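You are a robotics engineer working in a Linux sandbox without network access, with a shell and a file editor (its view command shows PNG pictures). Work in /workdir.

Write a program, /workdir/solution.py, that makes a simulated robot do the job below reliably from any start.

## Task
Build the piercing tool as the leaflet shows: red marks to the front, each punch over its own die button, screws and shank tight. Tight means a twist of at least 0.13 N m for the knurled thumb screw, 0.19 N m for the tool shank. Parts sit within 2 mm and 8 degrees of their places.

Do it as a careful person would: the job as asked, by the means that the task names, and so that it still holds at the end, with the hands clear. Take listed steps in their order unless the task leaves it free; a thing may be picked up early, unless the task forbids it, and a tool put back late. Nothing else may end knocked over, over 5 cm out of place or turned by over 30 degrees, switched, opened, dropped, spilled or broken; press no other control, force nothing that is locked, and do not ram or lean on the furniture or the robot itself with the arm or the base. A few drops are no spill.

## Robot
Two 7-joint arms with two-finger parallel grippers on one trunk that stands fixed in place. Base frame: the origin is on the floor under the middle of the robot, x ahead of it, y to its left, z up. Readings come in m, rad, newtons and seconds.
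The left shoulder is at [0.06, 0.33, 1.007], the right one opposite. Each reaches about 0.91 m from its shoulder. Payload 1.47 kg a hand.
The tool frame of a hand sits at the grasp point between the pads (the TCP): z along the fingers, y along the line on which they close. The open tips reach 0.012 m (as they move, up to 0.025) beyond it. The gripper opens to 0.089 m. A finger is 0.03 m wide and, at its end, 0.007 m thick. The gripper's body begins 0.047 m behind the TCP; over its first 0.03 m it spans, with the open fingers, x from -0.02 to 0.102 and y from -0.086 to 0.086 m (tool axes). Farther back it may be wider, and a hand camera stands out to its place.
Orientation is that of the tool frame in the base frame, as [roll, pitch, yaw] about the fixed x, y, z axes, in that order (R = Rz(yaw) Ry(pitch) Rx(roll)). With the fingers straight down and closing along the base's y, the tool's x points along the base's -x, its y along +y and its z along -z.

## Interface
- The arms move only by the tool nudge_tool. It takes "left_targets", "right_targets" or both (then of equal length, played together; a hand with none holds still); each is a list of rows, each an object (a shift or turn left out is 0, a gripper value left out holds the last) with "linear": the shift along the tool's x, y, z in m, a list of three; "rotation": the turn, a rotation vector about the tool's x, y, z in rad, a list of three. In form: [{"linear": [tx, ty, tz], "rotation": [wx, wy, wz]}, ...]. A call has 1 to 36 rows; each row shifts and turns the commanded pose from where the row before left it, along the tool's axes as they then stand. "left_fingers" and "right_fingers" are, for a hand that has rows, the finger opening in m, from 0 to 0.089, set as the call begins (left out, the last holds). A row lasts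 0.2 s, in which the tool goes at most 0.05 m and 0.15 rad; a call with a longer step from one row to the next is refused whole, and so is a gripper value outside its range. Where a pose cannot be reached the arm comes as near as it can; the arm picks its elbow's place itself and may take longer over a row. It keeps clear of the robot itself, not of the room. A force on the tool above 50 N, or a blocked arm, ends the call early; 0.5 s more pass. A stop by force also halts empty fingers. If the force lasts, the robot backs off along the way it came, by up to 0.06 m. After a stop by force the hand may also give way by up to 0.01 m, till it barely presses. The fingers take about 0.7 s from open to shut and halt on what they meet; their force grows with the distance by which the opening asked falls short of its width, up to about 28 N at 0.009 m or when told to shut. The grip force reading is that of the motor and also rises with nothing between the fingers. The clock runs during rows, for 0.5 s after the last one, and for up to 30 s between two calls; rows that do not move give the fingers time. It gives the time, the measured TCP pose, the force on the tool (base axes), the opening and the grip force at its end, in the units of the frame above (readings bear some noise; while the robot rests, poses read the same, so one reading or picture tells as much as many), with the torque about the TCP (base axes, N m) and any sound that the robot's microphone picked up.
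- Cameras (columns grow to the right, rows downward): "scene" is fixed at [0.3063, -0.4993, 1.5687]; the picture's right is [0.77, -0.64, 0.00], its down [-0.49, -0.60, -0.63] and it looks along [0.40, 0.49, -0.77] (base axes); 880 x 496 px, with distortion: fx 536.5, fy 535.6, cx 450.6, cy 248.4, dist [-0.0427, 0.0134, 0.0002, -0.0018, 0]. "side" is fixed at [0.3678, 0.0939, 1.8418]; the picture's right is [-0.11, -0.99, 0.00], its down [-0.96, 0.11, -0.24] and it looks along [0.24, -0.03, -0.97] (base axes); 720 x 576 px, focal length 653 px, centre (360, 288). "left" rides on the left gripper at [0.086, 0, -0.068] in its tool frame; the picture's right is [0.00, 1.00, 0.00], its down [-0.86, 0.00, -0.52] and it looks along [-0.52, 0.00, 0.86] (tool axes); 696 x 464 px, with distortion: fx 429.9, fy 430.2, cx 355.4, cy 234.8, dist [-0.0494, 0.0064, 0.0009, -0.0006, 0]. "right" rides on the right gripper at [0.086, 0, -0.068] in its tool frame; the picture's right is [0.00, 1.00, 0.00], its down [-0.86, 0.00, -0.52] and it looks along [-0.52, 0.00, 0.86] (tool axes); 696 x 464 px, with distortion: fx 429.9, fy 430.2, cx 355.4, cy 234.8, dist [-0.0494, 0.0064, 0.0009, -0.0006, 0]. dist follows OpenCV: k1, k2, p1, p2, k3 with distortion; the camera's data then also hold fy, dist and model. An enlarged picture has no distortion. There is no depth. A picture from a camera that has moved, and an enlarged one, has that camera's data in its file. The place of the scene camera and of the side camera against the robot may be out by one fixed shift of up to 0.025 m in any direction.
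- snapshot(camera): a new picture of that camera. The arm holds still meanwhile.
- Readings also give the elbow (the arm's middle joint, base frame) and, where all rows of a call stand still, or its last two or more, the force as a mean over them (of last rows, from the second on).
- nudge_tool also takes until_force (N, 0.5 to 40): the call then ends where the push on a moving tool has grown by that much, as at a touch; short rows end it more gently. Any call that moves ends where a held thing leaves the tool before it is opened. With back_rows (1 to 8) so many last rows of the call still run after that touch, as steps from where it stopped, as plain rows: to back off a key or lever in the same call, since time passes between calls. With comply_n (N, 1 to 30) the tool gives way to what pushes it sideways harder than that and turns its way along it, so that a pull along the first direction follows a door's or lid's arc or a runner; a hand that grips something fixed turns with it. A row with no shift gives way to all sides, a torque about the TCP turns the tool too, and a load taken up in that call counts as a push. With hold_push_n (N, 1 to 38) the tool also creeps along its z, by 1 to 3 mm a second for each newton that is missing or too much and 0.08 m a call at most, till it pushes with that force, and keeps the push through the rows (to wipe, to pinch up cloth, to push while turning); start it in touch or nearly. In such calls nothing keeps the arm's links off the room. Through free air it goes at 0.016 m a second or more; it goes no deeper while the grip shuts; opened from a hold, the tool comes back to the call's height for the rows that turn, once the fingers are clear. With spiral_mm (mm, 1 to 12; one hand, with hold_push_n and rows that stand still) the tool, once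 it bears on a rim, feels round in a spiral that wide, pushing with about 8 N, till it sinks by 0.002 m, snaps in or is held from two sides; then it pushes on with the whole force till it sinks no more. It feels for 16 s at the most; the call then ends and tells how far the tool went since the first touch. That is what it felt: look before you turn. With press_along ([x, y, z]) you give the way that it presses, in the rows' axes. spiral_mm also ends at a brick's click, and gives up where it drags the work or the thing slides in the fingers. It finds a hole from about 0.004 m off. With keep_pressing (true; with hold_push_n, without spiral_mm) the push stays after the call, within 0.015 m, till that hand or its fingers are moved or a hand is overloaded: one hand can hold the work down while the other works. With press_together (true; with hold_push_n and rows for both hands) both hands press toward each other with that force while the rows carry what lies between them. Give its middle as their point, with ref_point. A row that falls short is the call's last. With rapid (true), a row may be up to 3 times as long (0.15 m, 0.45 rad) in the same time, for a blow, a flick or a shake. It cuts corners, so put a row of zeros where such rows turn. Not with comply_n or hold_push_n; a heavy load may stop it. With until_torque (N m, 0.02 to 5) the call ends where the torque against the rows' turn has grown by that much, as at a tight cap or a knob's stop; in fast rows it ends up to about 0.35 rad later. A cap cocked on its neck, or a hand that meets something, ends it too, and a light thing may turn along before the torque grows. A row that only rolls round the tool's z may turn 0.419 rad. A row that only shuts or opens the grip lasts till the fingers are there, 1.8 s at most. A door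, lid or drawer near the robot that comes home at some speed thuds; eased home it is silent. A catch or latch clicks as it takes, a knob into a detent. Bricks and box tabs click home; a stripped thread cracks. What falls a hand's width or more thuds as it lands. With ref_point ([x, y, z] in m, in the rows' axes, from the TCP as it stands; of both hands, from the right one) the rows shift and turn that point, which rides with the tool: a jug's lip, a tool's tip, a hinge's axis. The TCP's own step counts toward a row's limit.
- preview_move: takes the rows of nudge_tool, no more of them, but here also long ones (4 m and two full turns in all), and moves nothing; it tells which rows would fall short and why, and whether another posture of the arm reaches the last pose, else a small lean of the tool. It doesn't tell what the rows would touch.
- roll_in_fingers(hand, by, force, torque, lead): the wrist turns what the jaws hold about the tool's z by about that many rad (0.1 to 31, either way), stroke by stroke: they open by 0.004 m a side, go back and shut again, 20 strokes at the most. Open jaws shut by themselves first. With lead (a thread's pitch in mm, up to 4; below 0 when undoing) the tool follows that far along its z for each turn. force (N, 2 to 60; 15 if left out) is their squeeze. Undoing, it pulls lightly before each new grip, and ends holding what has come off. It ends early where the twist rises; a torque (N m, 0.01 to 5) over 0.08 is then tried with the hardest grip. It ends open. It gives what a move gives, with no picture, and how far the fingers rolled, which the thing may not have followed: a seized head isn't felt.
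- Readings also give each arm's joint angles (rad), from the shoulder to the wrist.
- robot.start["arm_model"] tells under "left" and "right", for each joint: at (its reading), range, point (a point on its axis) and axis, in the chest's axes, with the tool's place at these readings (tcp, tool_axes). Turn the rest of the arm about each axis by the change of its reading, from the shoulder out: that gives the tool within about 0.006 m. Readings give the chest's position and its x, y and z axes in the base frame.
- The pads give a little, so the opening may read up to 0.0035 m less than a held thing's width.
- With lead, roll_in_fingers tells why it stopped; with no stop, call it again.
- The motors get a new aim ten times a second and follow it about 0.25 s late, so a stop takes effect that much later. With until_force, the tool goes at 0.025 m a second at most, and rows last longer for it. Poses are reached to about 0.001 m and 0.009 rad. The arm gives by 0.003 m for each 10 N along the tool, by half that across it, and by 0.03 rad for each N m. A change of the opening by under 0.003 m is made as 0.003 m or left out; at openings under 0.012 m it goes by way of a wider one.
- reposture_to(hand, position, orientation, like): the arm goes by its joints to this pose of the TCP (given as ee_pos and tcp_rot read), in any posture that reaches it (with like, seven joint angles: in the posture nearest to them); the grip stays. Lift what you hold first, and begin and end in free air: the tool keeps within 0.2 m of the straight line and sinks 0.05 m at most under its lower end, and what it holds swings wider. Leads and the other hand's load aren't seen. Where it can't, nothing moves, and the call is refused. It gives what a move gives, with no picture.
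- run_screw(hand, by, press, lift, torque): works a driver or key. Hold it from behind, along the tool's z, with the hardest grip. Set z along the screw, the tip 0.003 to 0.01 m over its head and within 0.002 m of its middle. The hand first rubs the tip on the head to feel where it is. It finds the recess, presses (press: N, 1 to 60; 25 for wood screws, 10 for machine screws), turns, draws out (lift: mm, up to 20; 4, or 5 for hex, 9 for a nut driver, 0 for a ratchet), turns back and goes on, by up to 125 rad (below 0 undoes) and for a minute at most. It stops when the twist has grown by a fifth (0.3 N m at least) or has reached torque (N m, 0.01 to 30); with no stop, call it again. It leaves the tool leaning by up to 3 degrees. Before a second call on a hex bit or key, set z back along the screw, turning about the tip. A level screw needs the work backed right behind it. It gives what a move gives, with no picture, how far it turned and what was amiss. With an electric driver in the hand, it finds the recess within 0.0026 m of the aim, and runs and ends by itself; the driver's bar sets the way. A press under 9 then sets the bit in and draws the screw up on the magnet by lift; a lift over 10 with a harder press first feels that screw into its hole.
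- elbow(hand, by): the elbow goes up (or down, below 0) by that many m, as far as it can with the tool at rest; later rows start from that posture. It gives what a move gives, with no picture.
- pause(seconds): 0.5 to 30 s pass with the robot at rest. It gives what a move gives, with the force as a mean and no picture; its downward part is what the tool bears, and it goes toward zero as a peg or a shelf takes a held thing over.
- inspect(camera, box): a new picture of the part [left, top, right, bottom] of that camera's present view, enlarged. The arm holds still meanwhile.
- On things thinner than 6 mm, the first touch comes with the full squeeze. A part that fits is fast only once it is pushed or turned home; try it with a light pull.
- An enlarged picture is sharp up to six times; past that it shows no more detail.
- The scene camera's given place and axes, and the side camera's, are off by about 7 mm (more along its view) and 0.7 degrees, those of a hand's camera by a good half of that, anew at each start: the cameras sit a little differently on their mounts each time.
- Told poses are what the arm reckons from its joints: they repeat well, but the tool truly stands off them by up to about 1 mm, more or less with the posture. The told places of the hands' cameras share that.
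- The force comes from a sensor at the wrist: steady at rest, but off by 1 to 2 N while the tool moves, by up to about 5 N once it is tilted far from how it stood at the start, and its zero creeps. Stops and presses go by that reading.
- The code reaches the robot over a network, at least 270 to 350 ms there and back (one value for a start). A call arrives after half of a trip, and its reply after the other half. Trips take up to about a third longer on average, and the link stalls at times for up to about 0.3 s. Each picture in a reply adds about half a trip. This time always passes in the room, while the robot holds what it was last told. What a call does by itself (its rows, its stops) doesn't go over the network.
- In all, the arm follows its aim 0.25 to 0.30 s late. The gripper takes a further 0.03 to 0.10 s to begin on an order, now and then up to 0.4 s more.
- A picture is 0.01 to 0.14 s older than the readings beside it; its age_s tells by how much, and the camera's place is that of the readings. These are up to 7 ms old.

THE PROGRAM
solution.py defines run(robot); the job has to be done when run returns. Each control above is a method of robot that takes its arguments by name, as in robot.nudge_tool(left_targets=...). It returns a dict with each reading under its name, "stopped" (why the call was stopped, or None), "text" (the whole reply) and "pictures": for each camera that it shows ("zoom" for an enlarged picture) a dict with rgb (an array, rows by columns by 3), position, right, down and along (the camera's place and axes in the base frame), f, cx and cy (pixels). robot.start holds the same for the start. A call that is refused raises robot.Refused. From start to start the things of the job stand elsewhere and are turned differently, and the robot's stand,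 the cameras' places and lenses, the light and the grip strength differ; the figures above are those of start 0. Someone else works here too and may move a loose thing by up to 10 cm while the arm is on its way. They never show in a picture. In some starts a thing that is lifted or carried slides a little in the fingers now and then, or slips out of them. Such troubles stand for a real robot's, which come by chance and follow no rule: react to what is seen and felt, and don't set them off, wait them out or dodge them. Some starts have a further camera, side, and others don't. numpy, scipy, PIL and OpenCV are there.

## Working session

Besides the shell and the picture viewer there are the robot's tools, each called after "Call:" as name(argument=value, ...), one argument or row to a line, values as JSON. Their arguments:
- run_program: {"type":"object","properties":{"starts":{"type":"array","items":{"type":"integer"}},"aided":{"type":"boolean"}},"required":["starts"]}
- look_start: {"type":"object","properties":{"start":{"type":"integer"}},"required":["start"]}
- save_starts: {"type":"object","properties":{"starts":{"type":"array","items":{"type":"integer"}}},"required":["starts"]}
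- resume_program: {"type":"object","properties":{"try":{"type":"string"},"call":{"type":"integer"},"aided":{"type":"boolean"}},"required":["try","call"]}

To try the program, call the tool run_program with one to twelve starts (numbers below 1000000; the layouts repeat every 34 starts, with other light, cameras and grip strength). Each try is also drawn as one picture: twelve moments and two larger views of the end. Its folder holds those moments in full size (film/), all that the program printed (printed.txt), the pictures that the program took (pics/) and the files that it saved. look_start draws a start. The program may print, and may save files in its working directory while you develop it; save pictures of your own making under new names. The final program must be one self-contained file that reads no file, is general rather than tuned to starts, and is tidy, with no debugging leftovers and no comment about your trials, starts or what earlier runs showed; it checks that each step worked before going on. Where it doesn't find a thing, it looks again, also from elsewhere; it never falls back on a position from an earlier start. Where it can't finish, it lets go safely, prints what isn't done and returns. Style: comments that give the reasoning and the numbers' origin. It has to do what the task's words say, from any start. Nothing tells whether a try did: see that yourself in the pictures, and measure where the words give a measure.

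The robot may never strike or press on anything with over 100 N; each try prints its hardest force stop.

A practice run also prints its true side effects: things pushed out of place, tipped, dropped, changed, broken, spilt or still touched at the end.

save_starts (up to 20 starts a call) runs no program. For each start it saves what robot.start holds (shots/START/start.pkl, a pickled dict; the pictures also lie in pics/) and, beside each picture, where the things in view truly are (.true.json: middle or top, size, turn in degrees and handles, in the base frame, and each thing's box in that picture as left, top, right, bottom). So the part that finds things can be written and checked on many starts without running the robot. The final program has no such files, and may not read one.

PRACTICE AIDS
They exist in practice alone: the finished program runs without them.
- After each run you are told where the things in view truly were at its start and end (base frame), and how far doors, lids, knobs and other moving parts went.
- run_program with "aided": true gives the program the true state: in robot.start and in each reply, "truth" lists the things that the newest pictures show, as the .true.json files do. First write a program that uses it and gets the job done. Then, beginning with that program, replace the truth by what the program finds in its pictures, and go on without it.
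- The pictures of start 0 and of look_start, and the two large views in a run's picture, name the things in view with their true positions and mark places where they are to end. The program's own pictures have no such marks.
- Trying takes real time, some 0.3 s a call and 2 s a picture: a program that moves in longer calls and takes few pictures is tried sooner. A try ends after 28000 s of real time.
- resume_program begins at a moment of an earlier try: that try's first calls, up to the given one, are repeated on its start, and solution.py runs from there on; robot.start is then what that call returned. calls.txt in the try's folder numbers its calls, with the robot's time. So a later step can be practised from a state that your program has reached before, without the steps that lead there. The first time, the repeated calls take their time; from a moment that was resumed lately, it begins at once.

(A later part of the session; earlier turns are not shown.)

```bash
cd /workdir; sed -n '/^38 /,/^64 /p' runs/041_start3/log.txt | cut -c1-170; grep -E "^(4[0-9]|50) " runs/041_start3/trace.txt | sed -E 's/\[[^]]*\] F/F/' | cut -c1-190; sed -n '/^106 /,/^146 /p' runs/041_start3/log.txt | cut -c1-150
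```

```text
38 base [711.1  29.7 761.4] yaw -89.95 tilt 0.00
38 tray [ 666.3 -223.9  763.4] yaw -96.15 tilt 0.00
38 rack [678.4 342.1 739.4] yaw -86.72 tilt 0.00
38 stand [573.  154.5 739.4] yaw -124.24 tilt 0.00
38 leaflet [936.5  22.5 745.4] yaw -82.00 tilt 0.00
38 packing plate [551.7 334.2 755.4] yaw -86.30 tilt 0.55
38 die plate [637.1 339.7 755.3] yaw -86.12 tilt 0.66
38 stripper plate [784.4 364.9 755.9] yaw 118.27 tilt 1.98
38 punch holder [771.1 212.1 737.7] yaw 14.94 tilt 0.82
38 backing plate [573.  154.  756.8] yaw -123.91 tilt 2.09
38 right [0.25 3.03 0.69] [ 0.53 -0.1   0.24]
38 left [-3.04 -2.54  5.1 ] [ 0.32 -0.13 -0.08]
38 left dowel pin  0.2 r az120 l20 at [ 0  0 30] w8 d0.0 spare 167 70 tw -9 2 to [692  61 749] y0
41 seen [-0.15  0.12 -0.05] [ 0.01 -0.02 -0.01] 0.64
44 seen [-0.16  0.06 -0.09] [ 0.01 -0.01 -0.01] 0.8
45 down [-0.32  1.05 -0.72] [ 0.01 -0.05  0.12] [0.2 0.6 0. ] None
46 shut [ 0.   0.7 -0.2] 0.008
49 held [ 0.14 -0.69 -0.13] [-0.52 -0.15 -0.05] 0.67
49 guide [-0.17 -0.27 -0.28] [ 0.  0. -0.] 0.79
50 TROUBLE left dowel pin it slipped out of the fingers
56 wide [0.69 0.06]
57 suspect 0.81 [692.2  60.6 759.5] yaw -89.95 tilt 0.62
63 sure 0.63 [691.9  60.9 749.1] yaw -88.91 tilt 1.08
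63 sure 0.63 [691.9  60.9 749.1] yaw -88.91 tilt 1.08
63 sure 0.63 [691.9  60.9 749.1] yaw -88.91 tilt 1.08
63 found 0.63 [692.3  60.9 749.4] yaw -89.95 tilt 0.00
63 right dowel pin  0.9 l az60 l30 at [ 0  0 32] w8 d0.0 spare 38 59 tw -6 54 to [730 -19 749] y-40
65 seen [ 0.26  0.76 -0.04] [ 0.01 -0.02 -0.02] 0.75
68 seen [-0.17 -0.18 -0.02] [ 0.01 -0.03 -0.02] 0.71
69 down [ 0.27 -0.12  0.13] [-0.09  0.1   0.04] [-0.1 -0.1  0.1] None
70 shut [-0.1 -0.2  0.1] 0.008
73 held [-0.09  0.11 -0.21] [-0.16  0.08  0.03] 0.66
73 guide [-0.28  0.44 -0.22] [ 0.   -0.    0.03] 0.87
77 held [ 0.34  0.12 -0.02] [ 0.17 -0.3   0.08] 0.62
77 guide [-0.17  0.17 -0.35] [ 0.   -0.    0.07] 0.75
77 miss [ 0.85  0.19 15.11] [ 0.5  -0.51  0.04]
83 went to [-0.28 -0.    0.32] [-0.08  0.14  0.1 ] [-1.3  0.2  3.4] None
86 placed [-0.    0.1  -0.44] [-0.01 -0.03  0.  ] 0.73 [np.float64(0.68), np.float64(0.6), np.float64(0.45)]
86 packing plate  6.4 l az180 l-20 at [5 0 1] w56 d5.3 spare 232 39 tw -84 -107 to [711  30 761] y0
88 seen [0.78 0.04 1.2 ] [-0.32 -0.21  0.16] 0.9
91 seen [ 0.54 -0.14  0.29] [-0.16 -0.03  0.05] 0.9
92 down [-0.08 -0.21 -0.09] [-0.28  0.14 -0.  ] [-0.3  0.2  0.1] None
93 shut [-1.   0.4  0.4] 0.056
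96 held [-0.29 -0.17 -0.25] [-0.03  0.11 -0.02] 0.74
96 guide [ 0.34  0.47 -0.04] [ 0.   -0.    0.07] 0.75
102 held [-0.09  0.03 -0.08] [-0.02  0.1   0.03] 0.76
102 guide [ 0.33  0.53 -0.19] [ 0.   -0.    0.08] 0.79
102 miss [ 0.11 -0.17 38.12] [-0.05  0.04 -0.25]
103 went to [ 0.3  -0.29  5.52] [-0.11  0.04  0.24] [-0.3  0.  -2.4] None
106 placed [ 0.21  0.05 -0.27] [0.01 0.02 0.48] 0.9 [np.float64(0.89), np.float64(0.69), np.float64(0.06), np.float64(0.09), np.float64(0.06)]
106 die plate  5.9 l az0 l10 at [-6  0  7] w56 d2.4 spare 150 28 tw 92 69 to [711  30 767] y0
108 seen [-0.55  0.36  1.25] [ 0.24  0.27 -0.09] 0.93
111 seen [-0.29 -0.12 -0.18] [0.1  0.09 0.05] 0.92
112 down [-0.31 -0.11  0.16] [ 0.   -0.05 -0.04] [-0.4  0.2  0.4] None
113 shut [-0.1  0.3  0.3] 0.056
116 held [ 0.43 -0.04 -4.  ] [ 0.02 -0.1   0.03] 0.67
116 guide [-0.22  0.46 -0.23] [ 0.   -0.    0.05] 0.85
124 held [-0.54  0.03 -0.7 ] [0.06 0.78 0.1 ] 0.74
124 TROUBLE die plate it has moved in the fingers
125 die plate  3.6 l az-0 l11 at [-6  0 11] w56 d0.0 spare 25 28 tw 69 69 to [711  30 767] y0
127 held [-0.15  0.09 -0.27] [0.04 0.19 0.02] 0.67
127 guide [-0.61  0.23 -0.15] [ 0.   -0.    0.02] 0.93
131 held [ 0.08 -0.08  0.11] [ 0.06 -0.12 -0.02] 0.74
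131 guide [-0.45  0.31 -0.58] [ 0.   -0.    0.02] 0.9
131 miss [ 0.09 -0.11 32.77] [ 0.13 -0.15 -0.08]
132 went to [ 0.36  0.65 22.57] [ 0.42 -0.82 -0.13] [-0.7  1.1 -1.3] stopped in row 10 (l
141 held [0.73 0.1  0.88] [ 0.09 -4.47  0.08] 0.75
141 guide [-0.41  0.4  -0.49] [ 0. -0.  0.] 0.89
141 miss [ 0.59  0.2  32.72] [ 0.25 -4.39  0.26]
143 went to [ 0.13 -0.1  -0.17] [-0.22 -0.08  0.13] [ 0.3 -0.4 -1.9] None
146 placed [0.21 0.12 0.15] [ 0.08 -0.02 -0.03] 0.87 [np.float64(0.75), np.float64(0.75), np.float64(0.26), np.float64(0.22), np.float64(0.16)]
146 round die button  4.5 r az130 l50 at [-5  5 17] w17 d8.3 spare 337 121 tw -36 -19 to [711  73 767] y0
149 seen [-0.71  0.41 -0.13] [ 0.02  0.02 -0.46] 0.86
152 seen [-0.06  0.04 -0.11] [ 0.01  0.02 -0.22] 0.84
153 down [0.34 0.27 0.47] [0.08 0.14 0.13] [0.4 0.5 0. ] None
154 shut [0.3 0.5 0.1] 0.018
157 held [-0.17 -0.06 -0.27] [ 0.06  0.09 -0.02] 0.72
157 guide [ 0.33 -0.14  0.  ] [-0.    0.   -0.03] 0.71
161 held [ 0.11 -0.04 -0.07] [-0.06 -0.09 -0.01] 0.7
161 guide [ 0.38 -0.06 -0.03] [-0.   -0.   -0.02] 0.72
161 miss [-0.15  0.09 16.18] [-0.03  0.02 -0.14]
162 went to [-0.08 -0.07  8.17] [-0.02  0.05 -0.12] [0.5 0.6 0.1] None
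166 placed [0.1  0.27 0.03] [-0.01  0.    2.02] 0.92 [np.float64(0.75)]
168 pressed 2.015356858791172 [-0.76  1.16  0.36] [ 0.32  0.13 -2.73] [1.1 0.5 3.6]
171 placed [0.02 0.35 0.2 ] [-0.01  0.    2.52] 0.92 [np.float64(0.78)]
171 square die button  3.8 r az90 l30 at [ 0  9 14] w17 d8.3 spare 311 70 tw 32 40 to [712  50 767] y0
173 seen [-0.68  0.35 -0.21] [-0.   -0.02  0.1 ] 0.82
176 seen [-0.1   0.06 -0.22] [-0.   -0.03 -0.03] 0.85
177 down [-0.63 -0.11 -0.35] [ 0.14  0.06 -0.25] [ 0.3  0.5 -0.5] None
178 shut [ 0.4  0.6 -0.4] 0.018
181 held [-0.04 -0.17 -0.23] [-0.11 -0.    0.01] 0.69
181 guide [ 0.44  0.21 -0.18] [-0.   -0.   -0.21] 0.71
184 held [ 0.02  0.01 -0.08] [ 0.03  0.01 -0.01] 0.68
184 guide [ 0.23  0.04 -0.38] [-0.   -0.   -0.17] 0.81
184 miss [-0.    0.04 16.01] [-0.12 -0.09 -0.33]
185 went to [-0.08  0.09  8.48] [-0.09 -0.09 -0.37] [ 0.7  0.2 -0.1] None
189 placed [0.46 0.01 0.09] [-0.    0.02  3.58] 0.93 [np.float64(0.76)]
191 pressed 3.5752965900355447 [-0.8   1.3   0.39] [ 0.12  0.24 -5.42] [0.6 0.  5.1]
194 placed [ 0.3  -0.14  0.26] [0.01 0.01 0.47] 0.92 [np.float64(0.81)]
194 oblong die button  1.8 l az50 l30 at [ 6  7 14] w17 d8.3 spare 88 112 tw -4 19 to [712  10 767] y0
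198 seen [-0.06  0.43 -0.09] [ 0.   -0.01  0.07] 0.81
201 seen [ 0.08  0.02 -0.13] [-0.02 -0.02 -0.04] 0.8
202 down [-0.2  -0.22  0.42] [0.26 0.01 0.05] [-0.4 -0.2  0.4] None
203 shut [-0.3 -0.1  0.7] 0.018
206 held [-0.3  -0.26 -0.76] [-0.56  0.48 -0.01] 0.73
206 guide [0.87 0.54 0.02] [-0.   -0.   -0.25] 0.8
209 held [0.14 0.13 0.22] [ 0.27 -0.26  0.01] 0.63
209 guide [ 0.73  0.5  -0.28] [-0.   -0.   -0.24] 0.82
209 miss [ 0.59  0.31 16.26] [ 0.24 -0.59 -0.04]
212 went to [-0.05 -0.41  8.66] [-0.17  0.02 -0.02] [-0.2 -0.1  0.1] None
217 placed [-0.05 -0.24  0.67] [ 0.01 -0.   -1.99] 0.9 [np.float64(0.73)]
219 pressed -1.9930273973888966 [0.88 0.57 0.9 ] [ 0.36 -0.52  2.65] [-1.   0.2  5.2]
222 placed [ 0.08 -0.18  0.2 ] [ 0.01  0.   -1.5 ] 0.91 [np.float64(0.78)]
222 triangular die button  3.0 l az50 l50 at [ 5  5 17] w17 d8.3 spare 100 149 tw -13 28 to [712 -13 767] y0
224 seen [0.41 0.56 0.04] [-0.    0.    0.18] 0.94
227 seen [-0.16 -0.16 -0.04] [-0.    0.    0.06] 0.93
228 down [-0.39 -0.08  0.09] [-0.25  0.05 -0.08] [-0.1 -0.2  0.2] None
229 shut [-0.2 -0.4  0.4] 0.018
232 held [ 0.22  0.45 -0.09] [ 0.25 -0.16 -0.03] 0.83
232 guide [ 1.36  0.75 -0.23] [-0.   -0.   -0.26] 0.72
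239 held [ 0.04 -0.    0.08] [ 0.03 -0.03 -0.01] 0.74
239 guide [ 1.17  0.68 -0.23] [-0.   -0.   -0.27] 0.7
239 miss [ 0.33  0.09 15.64] [-0.05  0.06 -0.1 ]
240 went to [-0.52  0.01  8.81] [-0.02  0.05 -0.13] [ 0.5 -0.4  0.8] None
244 placed [-0.06  0.06  0.56] [-0.   -0.   -2.51] 0.86 [np.float64(0.7)]
246 pressed -2.513587062835605 [1.1  1.08 0.54] [ 0.41 -0.62  3.57] [-1.3  0.4  5.6]
249 placed [ 0.01 -0.06  0.07] [ 0.   0.  -0.9] 0.87 [np.float64(0.69)]
249 stripper plate  12.1 l az180 l20 at [-12   0   9] w56 d0.0 spare 38 263 tw 72 -69 to [556 330 757] y-30
252 seen [0.05 0.41 0.65] [0.92 0.3  0.02] 0.92
255 seen [ 0.17 -0.39 -0.19] [-0.73 -0.06 -0.11] 0.91
256 down [ 0.5  -0.15  0.28] [ 0.05 -0.07  0.15] [-0.4 -0.2  0.3] None
257 shut [-1.1  0.   1.4] 0.056
261 held [-0.03 -0.16 -0.66] [-0.05  0.87 -0.19] 0.65
263 set down [ 0.02  0.14 -1.1 ] [-0.48  0.16  0.17] [-2.8 -0.8  3.2] None
265 stripper plate  3.1 l az180 l-20 at [-2  0  6] w56 d0.0 spare 172 41 tw -54 -108 to [711  30 780] y0
267 seen [ 0.97  0.49 -0.84] [ 0.14 -0.05  0.02] 0.88
270 seen [-0.04  0.05  0.17] [ 0.33 -0.08 -0.07] 0.91
271 down [-0.13  0.28 -0.56] [ 0.34  0.08 -0.27] [-0.5  0.   0.4] None
272 shut [0.3 0.1 0.5] 0.056
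275 held [ 0.13 -0.16 -3.14] [-0.13  1.66  0.25] 0.5
275 guide [-0.12  0.55  0.03] [ 0.   -0.    0.04] 0.72
281 held [-0.5   0.04 -0.64] [-0.02  1.06  0.24] 0.77
281 TROUBLE stripper plate it has moved in the fingers
282 stripper plate  1.9 l az180 l-23 at [-2  0 10] w56 d0.0 spare 42 44 tw -107 -106 to [711  30 780] y0
284 held [ 0.26 -0.05  0.03] [ 0.01 -0.28 -0.2 ] 0.76
284 guide [-0.02  0.4   0.09] [ 0.   -0.    0.03] 0.79
287 held [-0.06  0.08 -0.14] [0.01 0.22 0.12] 0.77
287 guide [-0.02  0.54 -0.24] [ 0.   -0.    0.06] 0.85
287 miss [ 0.   -0.02 18.87] [ 0.27 -0.08 -0.02]
288 went to [ 0.01  0.72 15.31] [ 0.34 -0.33  0.01] [-0.3 -0.5 -2.5] stopped in row 8 (le
291 held [-0.12 -0.13  0.36] [-0.09  0.23 -0.03] 0.75
291 guide [-0.02  0.62 -0.24] [ 0.   -0.    0.07] 0.88
291 miss [ 0.01 -0.43 19.49] [-0.46  0.42 -0.07]
296 went to [ 0.2   0.58 15.6 ] [ 0.11 -0.21  0.36] [-0.6 -0.3 -1.9] stopped in row 8 (le
301 went to [ 1.82  0.62 -0.37] [ 0.17  0.13 -0.08] [-0.6 -0.1 -1.5] None
304 placed [ 0.41  0.83 -0.08] [-0.    0.03 -0.05] 0.65 [np.float64(0.61), np.float64(0.42), np.float64(0.07), np.float64(0.19)]
304 left thumb screw  0.3 r az120 l25 at [-1  2 43] w20 d0.0 spare 211 53 tw -21 0 to [731  61 761] y0
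307 seen [-0.53  0.6  -0.02] [-0.01 -0.02 -0.02] 0.81
310 seen [-0.17 -0.13 -0.06] [ 0.01 -0.02 -0.02] 0.81
311 down [ 0.07 -0.09 -0.01] [-0.09  0.13 -0.18] [1.  1.  0.4] None
312 shut [0.9 1.  0.6] 0.02
315 held [ 0.17 -0.46 -0.12] [-0.44 -0.23 -0.01] 0.62
315 guide [-0.09 -0.03 -0.22] [ 0.    0.   -0.16] 0.83
321 held [-0.1   0.15 -0.21] [ 0.01  0.02 -0.  ] 0.6
321 guide [ 0.01 -0.07 -0.6 ] [ 0.    0.   -0.28] 0.77
321 miss [-0.01 -0.07 33.96] [-0.12 -0.25  0.12]
322 went to [-1.05  0.36  1.41] [ 0.03 -0.05  0.17] [0.5 2.  3.4] None
325 placed [-0.42 -0.52  0.56] [ 0.07 -0.05 -0.01] 0.82 [np.float64(0.61), np.float64(0.46), np.float64(0.34), np.float64(0.32), np.float64(0.31)]
325 strokes 13.105840972689801 left 70.0 9.999999999999998 [-1.48 -4.08 67.22]
328 seen [-0.24 -0.7   0.03] [-0.    0.01 -0.06] 0.85
331 seen [ 0.06 -0.02  0.03] [ 0.    0.01 -0.07] 0.84
332 down [-0.21 -0.36 -0.38] [ 0.03  0.07 -0.05] [-0.3 -0.7  0.3] None
335 stroke 0 turned 70 [ 1.  -0.5  0.1] [730.04  60.83 760.66] None
339 stroke 1 turned 70 [ 3.7 -3.8  0.1] [730.11  60.8  760.66] None
343 stroke 2 turned 70 [-0.6 -2.5  1.5] [730.37  60.53 760.66] None
345 placed [-0.19  0.14  0.08] [-0.01 -0.03 -0.04] 0.75 [np.float64(0.48)]
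349 stroke 3 turned 70 [-0.1  0.7  0. ] [730.33  60.36 760.74] None
353 stroke 4 turned 70 [ 1.5 -2.6 -0.1] [730.32  60.4  760.74] None
357 stroke 5 turned 70 [-0.1  0.2 -0.1] [730.42  60.22 760.74] None
359 placed [-0.37  0.17  0.29] [-0.04 -0.05 -0.04] 0.79 [np.float64(0.51)]
363 stroke 6 turned 70 [ 0.4  0.3 -0.4] [730.42  60.24 761.03] None
367 stroke 7 turned 70 [1.1 0.2 0. ] [730.44  60.26 761.03] None
371 stroke 8 turned 70 [ 1.5 -0.1  2.5] [730.52  60.27 761.03] None
373 placed [-0.31  0.26 -0.05] [-0.06 -0.06 -0.03] 0.79 [np.float64(0.56)]
377 stroke 9 turned 70 [ 0.4  0.4 -0.1] [730.63  60.26 760.98] None
381 stroke 10 turned 70 [-3.5  1.3  0.4] [730.65  60.29 760.98] None
385 stroke 11 turned 70 [-0.8 -1.8  0. ] [730.41  60.38 760.98] None
387 placed [-0.46  0.4  -0.65] [-0.07 -0.04 -0.03] 0.8 [np.float64(0.58)]
391 stroke 12 turned 70 [ 1.7 -1.8  0.3] [730.35  60.26 760.33] None
395 stroke 13 turned 70 [0.5 0.3 0. ] [730.47  60.13 760.33] None
399 stroke 14 turned 70 [ 1.8 -2.4 -0.2] [730.51  60.15 760.33] None
401 placed [-0.54  0.29 -0.38] [-0.05 -0.05 -0.02] 0.79 [np.float64(0.54)]
405 stroke 15 turned 70 [0.4 0.1 0. ] [730.63  59.98 759.95] None
409 stroke 16 turned 70 [ 0.9 -2.4  0.1] [730.66  59.99 759.95] None
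413 stroke 17 turned 70 [0.8 0.2 0. ] [730.72  59.82 759.95] None
415 placed [-0.62  0.32 -0.75] [-0.06 -0.06 -0.01] 0.79 [np.float64(0.52)]
419 stroke 18 turned 70 [ 0.1 -2.  -0.1] [730.78  59.84 759.2 ] None
423 stroke 19 turned 70 [ 0.9  0.1 -0.2] [730.79  59.7  759.2 ] None
427 stroke 20 turned 70 [-2.6  1.1 -0.3] [730.85  59.7  759.2 ] None
429 placed [-0.49  0.35 -0.52] [-0.06 -0.06 -0.03] 0.82 [np.float64(0.56)]
433 stroke 21 turned 70 [-3.3  1.9  0. ] [730.67  59.78 758.68] None
437 stroke 22 turned 70 [ 1.   0.  -0.1] [730.44  59.91 758.68] None
441 stroke 23 turned 70 [ 1.1 -2.1  0. ] [730.51  59.91 758.68] None
443 placed [-0.33  0.24 -0.95] [-0.04 -0.06  0.  ] 0.7 [np.float64(0.36)]
447 stroke 24 turned 70 [0.7 0.6 0.1] [730.58  59.77 757.73] None
451 stroke 25 turned 70 [ 0.1  0.3 -0.2] [730.63  59.81 757.73] None
455 stroke 26 turned 13 [2.  0.4 0.1] [730.64  59.83 757.73] stopped in row 4 (left hand): the torque grew by t
457 placed [-0.6   0.21  0.11] [-0.02 -0.06 -0.01] 0.8 [np.float64(0.57)]
461 stroke 27 turned 19 [ 1.1 -1.   0. ] [730.78  59.86 757.85] stopped in row 5 (left hand): the torque grew by t
463 placed [-0.18  0.13 -0.39] [-0.03 -0.05  0.  ] 0.68 [np.float64(0.41)]
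466 last stroke [-0.1 -2.3  0.1] [ 0.05 -0.16  0.01]
468 right thumb screw  0.1 r az100 l15 at [ 0  0 41] w20 d0.0 spare 188 75 tw -1 19 to [693  -1 761] y0
471 seen [-0.67  0.38 -0.03] [-0.   -0.02 -0.03] 0.85
474 seen [ 0.05  0.29 -0.07] [-0.    0.   -0.04] 0.84
475 down [ 0.19  0.11 -0.6 ] [0.04 0.04 0.02] [1.7 0.6 0.7] None
476 shut [1.8 0.7 1. ] 0.0196
479 held [ 0.12 -1.09 -0.24] [-0.75 -0.12  0.01] 0.65
479 guide [ 0.01 -0.57 -0.92] [ 0.    0.   -0.05] 0.89
482 held [-0.03 -0.03 -0.26] [ 0.03  0.03 -0.01] 0.55
482 guide [-0.08 -0.46 -1.15] [0.   0.   0.02] 0.85
482 miss [ 0.29 -0.26 33.9 ] [ 0.11 -0.09 -0.09]
483 went to [-0.09 -0.75  1.34] [0.11 0.08 0.03] [0.3 1.8 4.2] None
486 placed [-0.06 -0.34  0.72] [ 0.04 -0.02  0.  ] 0.85 [np.float64(0.62), np.float64(0.59), np.float64(0.49), np.float64(0.31), np.float64(0.3)]
486 strokes 7.015623690889926 left 119.99999999999999 29.999999999999996 [ 2.2  -6.05 69.14]
489 seen [0.02 0.22 0.02] [-0.   -0.    0.03] 0.66
492 seen [-0.08 -0.22  0.03] [-0.    0.01  0.02] 0.73
493 down [-0.24 -0.24  0.3 ] [-0.05 -0.02 -0.48] [-0.7 -0.9 -0.1] None
496 stroke 0 turned 120 [-2.2  1.5 -0.8] [692.37  -1.18 760.11] None
500 stroke 1 turned 120 [0.7 0.7 0.1] [692.21  -1.08 760.11] None
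504 stroke 2 turned 120 [0.3 0.4 0.1] [692.26  -1.03 760.11] None
506 placed [ 0.03  0.13 -0.04] [-0.02  0.02  0.  ] 0.75 [np.float64(0.57)]
510 stroke 3 turned 120 [-2.2  1.3 -1. ] [692.28  -1.   760.06] None
514 stroke 4 turned 120 [ 0.3  0.3 -0.1] [692.13  -0.91 760.06] None
518 stroke 5 turned 120 [-3.2  1.3  0.1] [692.15  -0.89 760.06] None
520 placed [ 0.18  0.44 -1.37] [-0.07  0.03  0.01] 0.76 [np.float64(0.57)]
524 stroke 6 turned 120 [ 0.8 -0.5  0. ] [691.92  -0.8  758.69] None
528 stroke 7 turned 120 [-2.6  1.4 -0.8] [691.98  -0.83 758.69] None
532 stroke 8 turned 120 [ 2.1 -3.5  0.4] [691.8   -0.73 758.69] None
534 placed [ 0.08  0.42 -0.77] [-0.06  0.02  0.02] 0.73 [np.float64(0.61)]
538 stroke 9 turned 120 [ 0.4 -0.1 -0.1] [691.95  -0.98 757.92] None
542 stroke 10 turned 120 [0.2 0.4 0. ] [691.97  -0.99 757.92] None
546 stroke 11 turned 120 [0.6 0.1 0.1] [691.99  -0.96 757.92] None
548 placed [ 0.22  0.29 -0.63] [-0.04  0.03  0.02] 0.74 [np.float64(0.59)]
552 stroke 12 turned 120 [-2.3  1.3 -0.6] [692.03  -0.95 757.29] None
556 stroke 13 turned 120 [-0.4  0.7  0. ] [691.87  -0.86 757.29] None
560 stroke 14 turned 120 [0.  0.3 0.3] [691.84  -0.81 757.29] None
562 placed [ 0.15  0.48 -1.15] [-0.07  0.02  0.01] 0.73 [np.float64(0.54)]
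566 stroke 15 turned 20 [-0.4 -2.3  0. ] [691.84  -0.79 756.2 ] stopped in row 6 (left hand): the torque grew by t
568 placed [ 0.17  0.3  -0.84] [-0.06  0.03  0.01] 0.7 [np.float64(0.55)]
572 stroke 16 turned 1 [ 0.1 -0.1  0.1] [691.81  -0.95 756.2 ] stopped in row 2 (left hand): the torque grew by t
574 placed [ 0.    0.32 -0.89] [-0.06  0.01  0.01] 0.7 [np.float64(0.54)]
577 last stroke [-0.1 -1.2  0. ] [ 0.01 -0.07  0.19]
579 left die spring  1.4 l az60 l40 at [ 0  0 34] w26 d0.0 spare 45 180 tw 1 35 to [711 108 761] y-10
582 seen [ 0.09  0.55 -0.03] [-0.    0.   -0.02] 0.92
585 seen [ 0.03  0.01 -0.03] [-0.    0.   -0.02] 0.91
586 down [ 0.14  0.14 -0.27] [-0.18  0.22  0.13] [ 0.  -0.9 -0.1] None
587 shut [-0.2 -1.   0. ] 0.024
590 held [-2.2  -3.81 -0.07] [-6.06  3.53 -0.  ] 0.9
590 TROUBLE left die spring it has moved in the fingers
591 left die spring  0.7 l az60 l47 at [ 0  0 34] w24 d0.0 spare 176 194 tw 29 42 to [711 108 761] y-10
594 held [ 0.01  0.04 -0.  ] [-0.  0.  0.] 0.9
594 guide [-0.22  0.95  0.01] [ 0.   -0.    0.01] 0.93
598 held [-0.01  0.    0.  ] [ 0. -0.  0.] 0.89
598 guide [0.13 0.83 0.01] [ 0. -0.  0.] 0.94
598 miss [ -0.75   0.31 102.87] [-0.13  0.1  -0.1 ]
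601 went to [ 0.52  0.87 99.19] [ 0.33  0.09 -0.07] [-0.1 -0.6  0.5] stopped in row 8 (le
608 held [ 0.33  0.66 -3.09] [-0.13  0.07  0.01] 0.86
608 guide [0.4  0.89 0.07] [ 0. -0. -0.] 0.93
608 miss [  0.55   0.86 100.47] [ 0.05  0.01 -0.12]
613 went to [ 0.37 -0.34 -1.46] [-0.16 -0.3   0.35] [ 0.   1.6 -0.8] None
616 placed [ 0.54 -0.19 -0.23] [0.03 0.09 0.  ] 0.86 [np.float64(0.72), np.float64(0.5), np.float64(0.48), np.float64(0.42), np.float64(0.04)]
616 right die spring  0.8 r az140 l20 at [ 0  0 29] w26 d0.2 spare 114 93 tw -40 -31 to [711 -48 761] y0
620 seen [ 0.55 -0.4   0.08] [ 0.04 -0.09 -0.04] 0.74
623 seen [-0.36  0.23 -0.1 ] [ 0.04 -0.   -0.05] 0.85
624 down [-0.3  -0.27  0.09] [ 0.   -0.12  0.05] [2.  0.6 0.7] None
625 shut [1.9 0.7 0.6] 0.026
629 held [ 0.04 -0.03 -0.58] [-0.23 -0.3   0.01] 0.76
629 guide [-0.28 -0.15 -0.28] [ 0.    0.   -0.02] 0.96
635 held [ 0.09 -0.06 -0.45] [-0.2  -0.19 -0.02] 0.74
635 guide [-0.23 -0.31 -0.38] [ 0.    0.   -0.02] 0.94
635 miss [ -0.23  -0.28 103.  ] [-0.13 -0.15  0.4 ]
636 went to [-0.14  0.48 -0.84] [-0.01 -0.13  0.39] [0.8 0.4 3.9] None
639 placed [ 0.43  0.37 -0.55] [ 0.14 -0.09 -0.03] 0.85 [np.float64(0.82), np.float64(0.75), np.float64(0.68), np.float64(0.66), np.float64(0.63)]
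639 punch holder  0.3 l az20 l20 at [ 0  0 19] w10 d0.0 spare 63 64 tw -52 51 to [711  30 817] y0
642 seen [-0.01 -0.61  0.86] [-1.08 -0.16 -0.01] 0.84
645 seen [-0.23 -0.13  0.21] [-0.68  0.12 -0.08] 0.91
646 down [-0.16 -0.   -0.05] [-0.26  0.15  0.03] [-0.3 -0.9  0. ] None
647 shut [ 0.2 -1.2 -0.2] 0.0096
650 held [-0.12  0.31 -0.15] [-0.25  0.33  1.07] 0.66
650 guide [ 0.77  0.53 -0.01] [ 0.   -0.    0.03] 0.85
656 held [-0.01 -0.13 -0.01] [ 0.08 -0.33  0.32] 0.76
656 guide [ 0.84  0.52 -0.03] [ 0.   -0.    0.06] 0.8
656 miss [ 0.27 -0.08 47.52] [-0.02 -0.44  0.18]
657 went to [-0.42  0.2  -0.45] [ 0.03 -0.5   0.14] [-0.9  0.1 -0.7] None
660 placed [-0.96  0.09 -0.62] [-0.04  0.09 -0.08] 0.81 [np.float64(0.72), np.float64(0.63), np.float64(0.37), np.float64(0.32), np.float64(0.4)]
660 round punch  1.6 l az20 l20 at [ 5  2 48] w16 d2.3 spare 53 73 tw 41 54 to [712  72 785] y0
663 seen [-0.02  0.61 -0.06] [-0.   -0.02  0.  ] 0.78
666 seen [-0.29 -0.01 -0.07] [ 0.   -0.03 -0.  ] 0.8
667 down [ 0.18 -0.11  0.21] [ 0.12 -0.22  0.03] [-0.6 -0.7  0.2] None
668 shut [-0.5 -0.7  0. ] 0.016
671 held [-0.68 -0.1  -0.42] [-0.15  0.57 -0.02] 0.79
671 guide [-0.5  -0.07  0.07] [0.   0.   0.02] 0.79
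677 held [ 0.26  0.1  -0.09] [ 0.11 -0.3   0.  ] 0.73
677 guide [-0.84  0.29  0.04] [ 0.    0.   -0.02] 0.76
677 miss [-0.04  0.24 47.1 ] [ 0.19 -0.3   0.18]
678 went to [0.13 0.   2.64] [ 0.13 -0.34  0.16] [-0.5 -0.7 -0.4] None
681 placed [ 0.17 -0.13 -0.42] [ 0.02  0.02 -0.  ] 0.67 [np.float64(0.62), np.float64(0.26), np.float64(0.2), np.float64(0.11), np.float64(0.06)]
681 square punch  3.1 l az0 l45 at [ 7  0 51] w16 d5.8 spare 49 66 tw 73 83 to [712  49 785] y0
683 seen [ 0.51  0.61 -0.08] [-0.  0. -0.] 0.97
686 seen [-0.38  0.19 -0.2 ] [-0. -0. -0.] 0.93
687 down [-0.03 -0.54  0.08] [ 0.14  0.12 -0.13] [-0.4 -0.5  0.3] None
688 shut [-0.3 -0.6  0.4] 0.016
692 held [ 0.02  0.1  -0.13] [0.01 0.01 0.  ] 0.84
692 guide [-0.54  0.28  0.03] [ 0.  0. -0.] 0.71
697 held [ 0.01  0.01 -0.06] [ 0.   -0.01  0.  ] 0.85
697 guide [-0.34  0.07 -0.03] [ 0.  0. -0.] 0.68
697 miss [-0.35 -0.34 47.22] [ 0.21  0.03 -0.03]
700 went to [0.28 0.28 6.76] [ 0.17  0.06 -0.05] [-0.3 -0.5 -0.2] None
703 placed [ 0.45  0.36 -0.24] [-0.06  0.07 -0.  ] 0.85 [np.float64(0.8), np.float64(0.57), np.float64(0.57), np.float64(0.47), np.float64(0.41)]
703 oblong punch  3.5 r az150 l35 at [-6  3 49] w16 d16.8 spare 254 103 tw -62 -44 to [712   9 785] y0
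707 seen [-0.66 -0.   -0.24] [ 0.   -0.    0.02] 0.91
710 seen [-0.01  0.03 -0.23] [0.   0.   0.04] 0.85
711 down [ 0.14 -0.38 -0.13] [ 0.2   0.28 -0.13] [1.9 1.4 1.1] None
712 shut [2.  1.3 1.3] 0.016
716 held [-0.46  0.28 -0.17] [0.37 0.42 0.06] 0.72
716 guide [-0.62 -0.5   0.01] [ 0.  0. -0.] 0.72
723 held [ 0.03  0.13 -0.09] [ 0.15 -0.01  0.06] 0.73
723 guide [-0.56 -0.61 -0.09] [ 0.    0.   -0.03] 0.7
723 miss [-0.24 -0.28 46.77] [-0.25  0.26  0.07]
724 went to [-0.9  -0.37 16.71] [-0.29  0.27 -0.06] [2.3 0.9 0.9] None
727 placed [-0.5   0.33 -0.81] [-0.04 -0.08 -0.  ] 0.8 [np.float64(0.74), np.float64(0.51), np.float64(0.39), np.float64(0.25), np.float64(0.15)]
727 triangular punch  2.0 r az170 l25 at [-7  1 49] w16 d2.6 spare 201 53 tw -80 -62 to [712 -14 785] y0
729 seen [-0.25 -0.11 -0.21] [-0.01  0.02  0.13] 0.85
732 seen [-0.19  0.09 -0.23] [0.01 0.02 0.15] 0.8
733 down [-0.13 -0.28  0.03] [-0.06 -0.12 -0.17] [2.  1.3 1.6] None
734 shut [1.9 1.4 1.7] 0.0156
738 held [ 0.12  0.08 -0.48] [ 0.08 -0.08  0.01] 0.75
738 guide [-0.77 -0.71 -0.11] [ 0.    0.   -0.02] 0.82
744 held [-0.14  0.04 -0.37] [ 0.1   0.25 -0.  ] 0.73
744 guide [-1.07 -0.62 -0.2 ] [ 0.   -0.   -0.02] 0.77
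744 miss [ 0.13  0.05 46.53] [0.25 0.2  0.  ]
745 went to [0.55 0.44 2.9 ] [ 0.29  0.22 -0.03] [2.2 0.6 0.9] None
748 placed [ 0.44  0.11 -0.47] [-0.02  0.08 -0.  ] 0.83 [np.float64(0.7), np.float64(0.58), np.float64(0.32), np.float64(0.23), np.float64(0.17)]
748 backing plate  0.9 r az180 l35 at [-7  0  5] w36 d0.0 spare 148 38 tw -19 -73 to [711  30 837] y0
750 seen [-0.31 -1.2  -0.46] [-0.11  0.41 -0.12] 0.81
753 seen [-0.12  0.25 -0.21] [-0.02 -0.04  0.1 ] 0.88
754 down [ 0.25 -0.3  -0.23] [0.08 0.24 0.15] [2.1 1.1 1.1] None
755 shut [2.6 1.2 1. ] 0.036
758 held [-0.2  -0.   -0.18] [0.04 0.01 0.19] 0.8
758 guide [ 0.19 -0.35 -0.25] [ 0.    0.   -0.03] 0.87
770 held [ 0.03 -0.03 -0.24] [-0.01  0.16  0.03] 0.78
770 guide [ 0.36 -0.17 -0.27] [ 0.    0.   -0.11] 0.91
770 miss [-0.71 -0.07 27.13] [0.02 0.08 0.38]
778 went to [-1.02  0.06 -1.34] [-0.01 -0.02 -0.03] [ 2.6  1.1 -1.2] None
781 placed [-0.75  0.13 -1.36] [0.01 0.05 0.1 ] 0.83 [np.float64(0.78), np.float64(0.64), np.float64(0.43), np.float64(0.31), np.float64(0.45)]
781 tool shank  0.2 r az120 l15 at [ 0  0 16] w25 d0.0 spare 119 40 tw -21 -1 to [711  30 851] y0
783 seen [-0.11 -0.33 -0.23] [-0.05 -0.06  0.02] 0.58
786 seen [ 0.1  -0.06 -0.36] [-0.09 -0.03  0.09] 0.61
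787 down [-0.61 -0.01  0.54] [ 0.11 -0.1  -0.06] [1.8 0.7 0.9] None
788 shut [1.7 0.7 1. ] 0.0248
791 held [ 0.15 -0.48 -0.55] [-0.58 -0.43  0.05] 0.72
791 guide [-0.17 -0.25 -0.21] [0.   0.   0.03] 0.82
794 held [ 0.01  0.03 -0.14] [0.13 0.02 0.02] 0.72
794 guide [-0.48 -0.26 -0.33] [0.   0.   0.01] 0.77
794 miss [0.2  0.03 7.86] [ 0.21  0.21 -0.05]
795 went to [ 0.18 -0.14 -0.67] [ 0.33  0.26 -0.07] [1.5 0.4 2.3] None
798 placed [ 0.42 -0.19 -0.71] [-0.05 -0.11 -0.01] 0.83 [np.float64(0.74), np.float64(0.57)]
798 strokes 5.7025975688153725 left 130.0 25.0 [ 6.76 -8.06 40.9 ]
801 seen [ 0.91  0.36 -0.01] [-0.01 -0.1   0.04] 0.72
804 seen [ 0.01  0.12 -0.12] [-0.03 -0.05  0.11] 0.78
805 down [-0.36  0.04 -0.11] [-0.28 -0.09  0.14] [-0.8 -0.7 -0.3] None
808 stroke 0 turned 130 [-0.2  2.7 -0.1] [711.34  29.26 850.97] None
812 stroke 1 turned 130 [ 0.5  0.1 -0.1] [711.32  29.45 850.97] None
816 stroke 2 turned 130 [0.5 0.1 0.1] [711.36  29.45 850.97] None
818 placed [ 0.08 -0.21 -1.48] [-0.03 -0.03  0.  ] 0.84 [np.float64(0.75)]
822 stroke 3 turned 130 [-0.1  0.4 -2. ] [711.39  29.46 849.5 ] None
826 stroke 4 turned 130 [ 0.1  2.4 -1.2] [711.39  29.49 849.5 ] None
830 stroke 5 turned 130 [0.3 0.1 0. ] [711.39  29.66 849.5 ] None
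832 placed [ 0.27 -0.39 -1.17] [-0.03 -0.03  0.01] 0.85 [np.float64(0.74)]
836 stroke 6 turned 130 [ 2.3 -2.1  0. ] [711.42  29.66 848.32] None
840 stroke 7 turned 130 [0.2 0.3 0. ] [711.58  29.52 848.32] None
844 stroke 8 turned 130 [ 0.8  0.1 -0.1] [711.59  29.54 848.32] None
846 placed [-0.   -0.26 -1.45] [-0.04 -0.06  0.01] 0.85 [np.float64(0.76)]
850 stroke 9 turned 130 [ 0.  -1.1  0. ] [711.65  29.54 846.87] None
854 stroke 10 turned 130 [-1.  -0.1  0. ] [711.65  29.47 846.87] None
858 stroke 11 turned 47 [-0.3  0.9  1.1] [711.58  29.46 846.87] stopped in row 8 (left hand): the torque grew by t
860 placed [ 0.04 -0.69 -1.47] [-0.03 -0.02  0.  ] 0.81 [np.float64(0.71)]
864 stroke 12 turned 11 [-0.2  1.   0. ] [711.56  29.52 845.44] stopped in row 3 (left hand): the torque grew by t
866 placed [ 0.39 -0.37 -0.57] [-0.02  0.04 -0.01] 0.82 [np.float64(0.74)]
869 last stroke [ 0.1 -0.3  0. ] [-0.04 -0.16  0.19]
873 END
40 119.3 nudge r 14 {'right_fingers': 0.089} [ 672.  -154.   847.4] F [0.5 0.5 0. ] T [-0.07  0.05 -0.01] gap 0.0888 
42 121.6 nudge r 1 {'right_fingers': 0.016} [ 671.9 -153.9  847.2] F [ 0.5  0.5 -0.1] T [-0.06  0.05  0.  ] gap 0.0164 
43 122.8 nudge r 2 {} [ 671.5 -153.5  833.2] F [ 0.4  1.  -0.2] T [-0.13  0.04 -0.03] gap 0.0164 
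45 125.9 nudge r 3 {'until_force': 8} [ 671.7 -153.9  799.2] F [0.2 0.6 0. ] T [-0.09  0.02 -0.02] gap 0.0164 
46 127.2 nudge r 1 {'right_fingers': 0.0} [ 671.8 -153.8  798.1] F [ 0.   0.7 -0.2] T [-0.07  0.04 -0.01] gap 0.008 
47 129.3 nudge r 2 {'until_force': 25} [ 671.4 -153.6  823.3] F [ 0.4  0.8 -0.2] T [-0.11  0.05 -0.03] gap 0.008 
48 133.5 nudge r 16 {} [683.8  57.1 905.3] F [ 0.4  0.7 -0.4] T [-0.1   0.03 -0.02] gap 0.008 
50 137.4 nudge r 7 {} [684.3  56.9 824.9] F [ 0.5  0.8 -0.1] T [-0.12  0.05 -0.02] gap 0.0 stopped in row 7 (right hand): the held thing left the tool; the commanded pose is now the measured
106 placed [ 0.21  0.05 -0.27] [0.01 0.02 0.48] 0.9 [np.float64(0.89), np.float64(0.69), np.float64(0.06), np.float64(0.09), np.float64(0.06)]
106 die plate  5.9 l az0 l10 at [-6  0  7] w56 d2.4 spare 150 28 tw 92 69 to [711  30 767] y0
108 seen [-0.55  0.36  1.25] [ 0.24  0.27 -0.09] 0.93
111 seen [-0.29 -0.12 -0.18] [0.1  0.09 0.05] 0.92
112 down [-0.31 -0.11  0.16] [ 0.   -0.05 -0.04] [-0.4  0.2  0.4] None
113 shut [-0.1  0.3  0.3] 0.056
116 held [ 0.43 -0.04 -4.  ] [ 0.02 -0.1   0.03] 0.67
116 guide [-0.22  0.46 -0.23] [ 0.   -0.    0.05] 0.85
124 held [-0.54  0.03 -0.7 ] [0.06 0.78 0.1 ] 0.74
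124 TROUBLE die plate it has moved in the fingers
125 die plate  3.6 l az-0 l11 at [-6  0 11] w56 d0.0 spare 25 28 tw 69 69 to [711  30 767] y0
127 held [-0.15  0.09 -0.27] [0.04 0.19 0.02] 0.67
127 guide [-0.61  0.23 -0.15] [ 0.   -0.    0.02] 0.93
131 held [ 0.08 -0.08  0.11] [ 0.06 -0.12 -0.02] 0.74
131 guide [-0.45  0.31 -0.58] [ 0.   -0.    0.02] 0.9
131 miss [ 0.09 -0.11 32.77] [ 0.13 -0.15 -0.08]
132 went to [ 0.36  0.65 22.57] [ 0.42 -0.82 -0.13] [-0.7  1.1 -1.3] stopped in row 10 (l
141 held [0.73 0.1  0.88] [ 0.09 -4.47  0.08] 0.75
141 guide [-0.41  0.4  -0.49] [ 0. -0.  0.] 0.89
141 miss [ 0.59  0.2  32.72] [ 0.25 -4.39  0.26]
143 went to [ 0.13 -0.1  -0.17] [-0.22 -0.08  0.13] [ 0.3 -0.4 -1.9] None
146 placed [0.21 0.12 0.15] [ 0.08 -0.02 -0.03] 0.87 [np.float64(0.75), np.float64(0.75), np.float64(0.26), np.float64(0.22), np.float64(0.16)]
```

View /workdir/runs/041_start3/film.png

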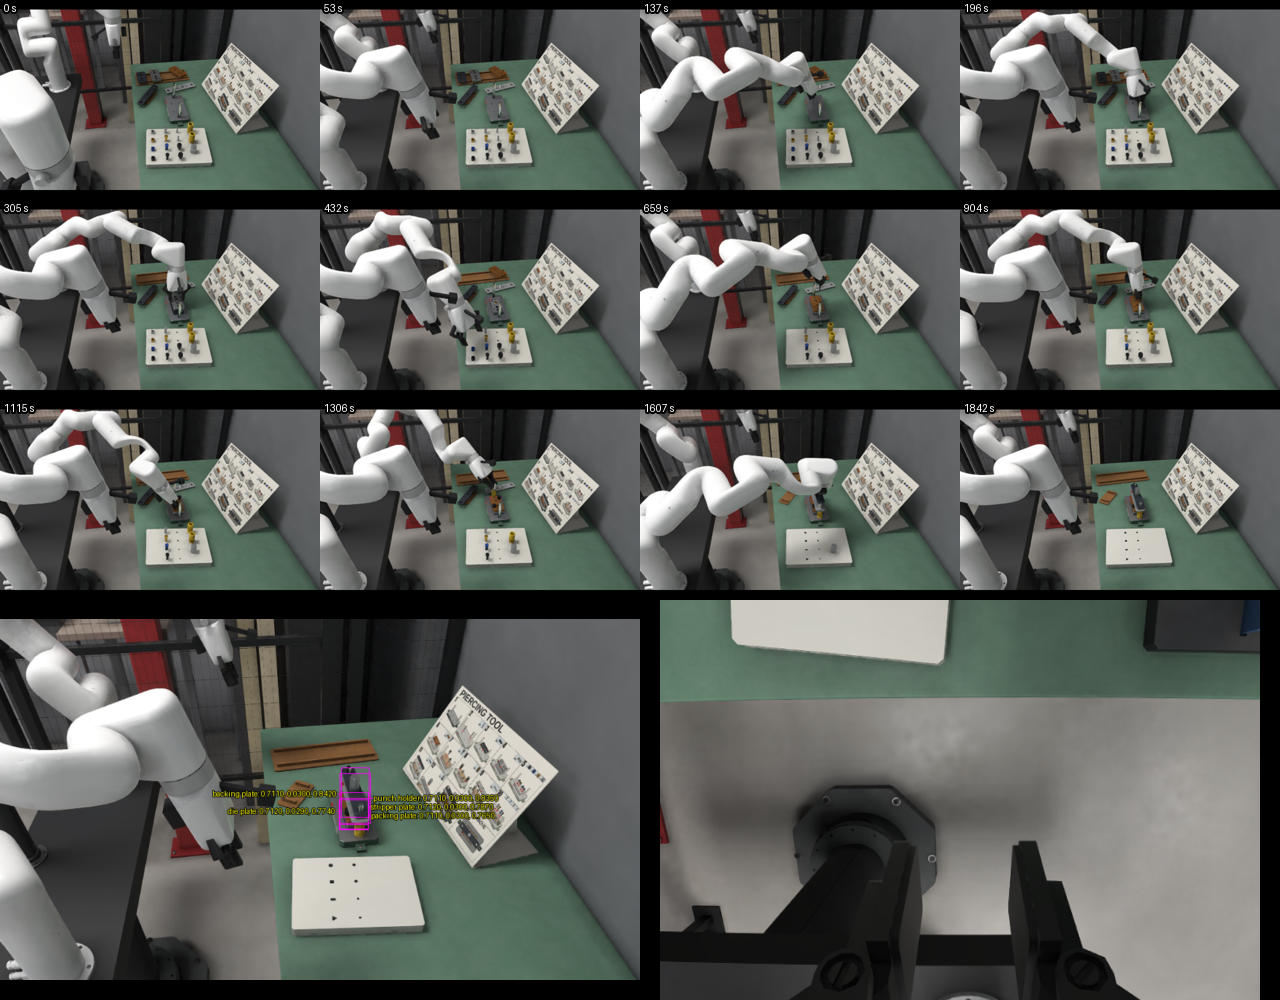

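```bash
cd /workdir; grep -E "^(44[6-9]|45[0-9]|46[0-7]|56[5-9]|57[0-8]) " runs/041_start3/trace.txt | sed -E 's/ nudge / /; s/\[[^]]*\] F/F/' | cut -c1-215; sed -n '/torque grew/p' runs/041_start3/trace.txt | head -2 | cut -c150-420
```

```text
446 935.9 l 12 {'until_torque': 0.14040000000000002} [730.3  64.7 825. ] F [-0.1  0.1  0.2] T [ 0.1  -0.13  0.  ] gap 0.0196 
447 937.2 l 1 {'left_fingers': 0.028} [730.3  64.7 825.1] F [-0.8 -0.5  0.1] T [ 0.06 -0.15  0.03] gap 0.0284 
448 940.5 l 12 {} [726.1  61.1 824.6] F [-0.4 -0.5  0.2] T [ 0.06 -0.08  0.02] gap 0.0284 
449 941.8 l 1 {'left_fingers': 0.0} [726.7  62.1 824.4] F [-0.7  1.7  0.3] T [ 0.12 -0.12  0.04] gap 0.02 
450 945.5 l 12 {'until_torque': 0.14040000000000002} [730.   64.3 824.5] F [-0.4 -0.2  0.1] T [0.1  0.03 0.05] gap 0.0192 
451 946.9 l 1 {'left_fingers': 0.028} [730.   64.3 824.6] F [-0.5 -0.5  0.3] T [ 0.07 -0.09  0.01] gap 0.0284 
452 950.2 l 12 {} [726.9  62.  825.7] F [-0.5 -0.7  0.1] T [ 0.08 -0.1   0.02] gap 0.0284 
453 951.5 l 1 {'left_fingers': 0.0} [726.9  62.2 825.5] F [-0.4 -0.4  0. ] T [ 0.16 -0.1   0.04] gap 0.02 
454 953.1 l 12 {'until_torque': 0.14040000000000002} [727.6  62.4 825.4] F [ 1.4 -0.1  0.3] T [-0.01 -0.13 -0.11] gap 0.0192 stopped in row 4 (left hand): the torque grew by the amount asked; the commanded pose is n
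455 954.4 l 1 {'left_fingers': 0.028} [727.5  62.4 825.3] F [-0.6 -0.5  0.2] T [ 0.06 -0.11  0.02] gap 0.0284 
456 956.3 l 5 {} [726.3  61.4 825.5] F [-0.5 -0.4  0.2] T [ 0.04 -0.1   0.03] gap 0.0284 
458 957.9 l 1 {} [726.3  61.3 825.3] F [-0.5 -0.6  0.1] T [ 0.06 -0.1   0.03] gap 0.0284 
459 959.2 l 1 {'left_fingers': 0.0} [726.8  61.9 824.8] F [-0.3 -0.3  0.4] T [ 0.16 -0.14  0.02] gap 0.02 
460 961.0 l 12 {'until_torque': 0.14040000000000002} [728.   62.7 824.7] F [ 0.4 -1.6  0.1] T [ 0.06 -0.16 -0.03] gap 0.0196 stopped in row 5 (left hand): the torque grew by the amount asked; the commanded pose is n
461 962.3 l 1 {'left_fingers': 0.028} [726.9  62.9 824.6] F [-0.7 -0.6  0.1] T [ 0.06 -0.12  0.02] gap 0.0284 
462 964.4 l 6 {} [726.2  61.6 825.4] F [-0.5 -0.4  0.1] T [ 0.04 -0.09  0.03] gap 0.0284 
464 966.0 l 1 {} [726.3  61.8 824.1] F [-0.6 -0.5  0.1] T [ 0.05 -0.11  0.03] gap 0.0284 
465 967.3 l 1 {'left_fingers': 0.0} [726.4  62.3 824.4] F [-0.2  0.5  0.2] T [ 0.15 -0.15 -0.03] gap 0.02 
466 970.4 l 11 {} [728.6  63.3 824.4] F [-0.1 -2.3  0.1] T [ 0.05 -0.16  0.01] gap 0.0196 
467 972.4 l 6 {'left_fingers': 0.028} [729.6  63.8 825.1] F [-0.5 -0.5  0.1] T [ 0.06 -0.1   0.03] gap 0.0284 
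565 1218.9 l 18 {'until_torque': 0.14040000000000002} [685.9  -1.  826.3] F [-0.6 -3.3 -0.3] T [ 0.1  -0.15  0.05] gap 0.0196 stopped in row 6 (left hand): the torque grew by the amount asked; the commanded pose is 
566 1220.3 l 1 {'left_fingers': 0.028} [685.9  -0.9 826.2] F [-0.2 -1.  -0.3] T [ 0.1  -0.1   0.07] gap 0.0284 
567 1222.3 l 6 {} [685.9  -2.9 826.5] F [-0.5 -1.1 -0.1] T [ 0.11 -0.15  0.06] gap 0.0284 
569 1223.9 l 1 {} [685.4  -3.1 824.8] F [-0.3 -0.7 -0.2] T [ 0.05 -0.11  0.04] gap 0.0284 
570 1225.4 l 1 {'left_fingers': 0.0} [685.4  -3.5 825.2] F [ 0.  -1.8 -0.1] T [-0.01 -0.15 -0.07] gap 0.02 
571 1226.6 l 18 {'until_torque': 0.14040000000000002} [685.7  -3.3 825.2] F [-0.1 -1.2 -0.1] T [ 0.15 -0.12 -0.09] gap 0.02 stopped in row 2 (left hand): the torque grew by the amount asked; the commanded pose is no
572 1227.9 l 1 {'left_fingers': 0.028} [685.7  -3.3 825.2] F [-0.2 -1.1 -0.2] T [ 0.11 -0.1   0.06] gap 0.0276 
573 1229.2 l 2 {} [685.7  -3.2 825.2] F [-0.3 -1.  -0.4] T [ 0.11 -0.12  0.06] gap 0.0276 
575 1230.8 l 1 {} [685.7  -3.2 825.2] F [-0.3 -0.9 -0.3] T [ 0.1  -0.12  0.05] gap 0.0276 
576 1232.3 l 1 {'left_fingers': 0.0} [686.2  -3.3 826. ] F [-0.6 -1.1  0.1] T [ 0.21 -0.06  0.16] gap 0.02 
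577 1235.3 l 11 {} [686.1   0.8 825.8] F [-0.1 -1.2  0. ] T [ 0.01 -0.07  0.19] gap 0.02 
578 1237.4 l 6 {'left_fingers': 0.028} [685.5   2.3 825.1] F [-0.2 -0.9 -0.1] T [ 0.07 -0.08  0.08] gap 0.0276 
1 -0.13 -0.11] gap 0.0192 stopped in row 4 (left hand): the torque grew by the amount asked; the commanded pose is now the measured one
6 -0.16 -0.03] gap 0.0196 stopped in row 5 (left hand): the torque grew by the amount asked; the commanded pose is now the measured one
```

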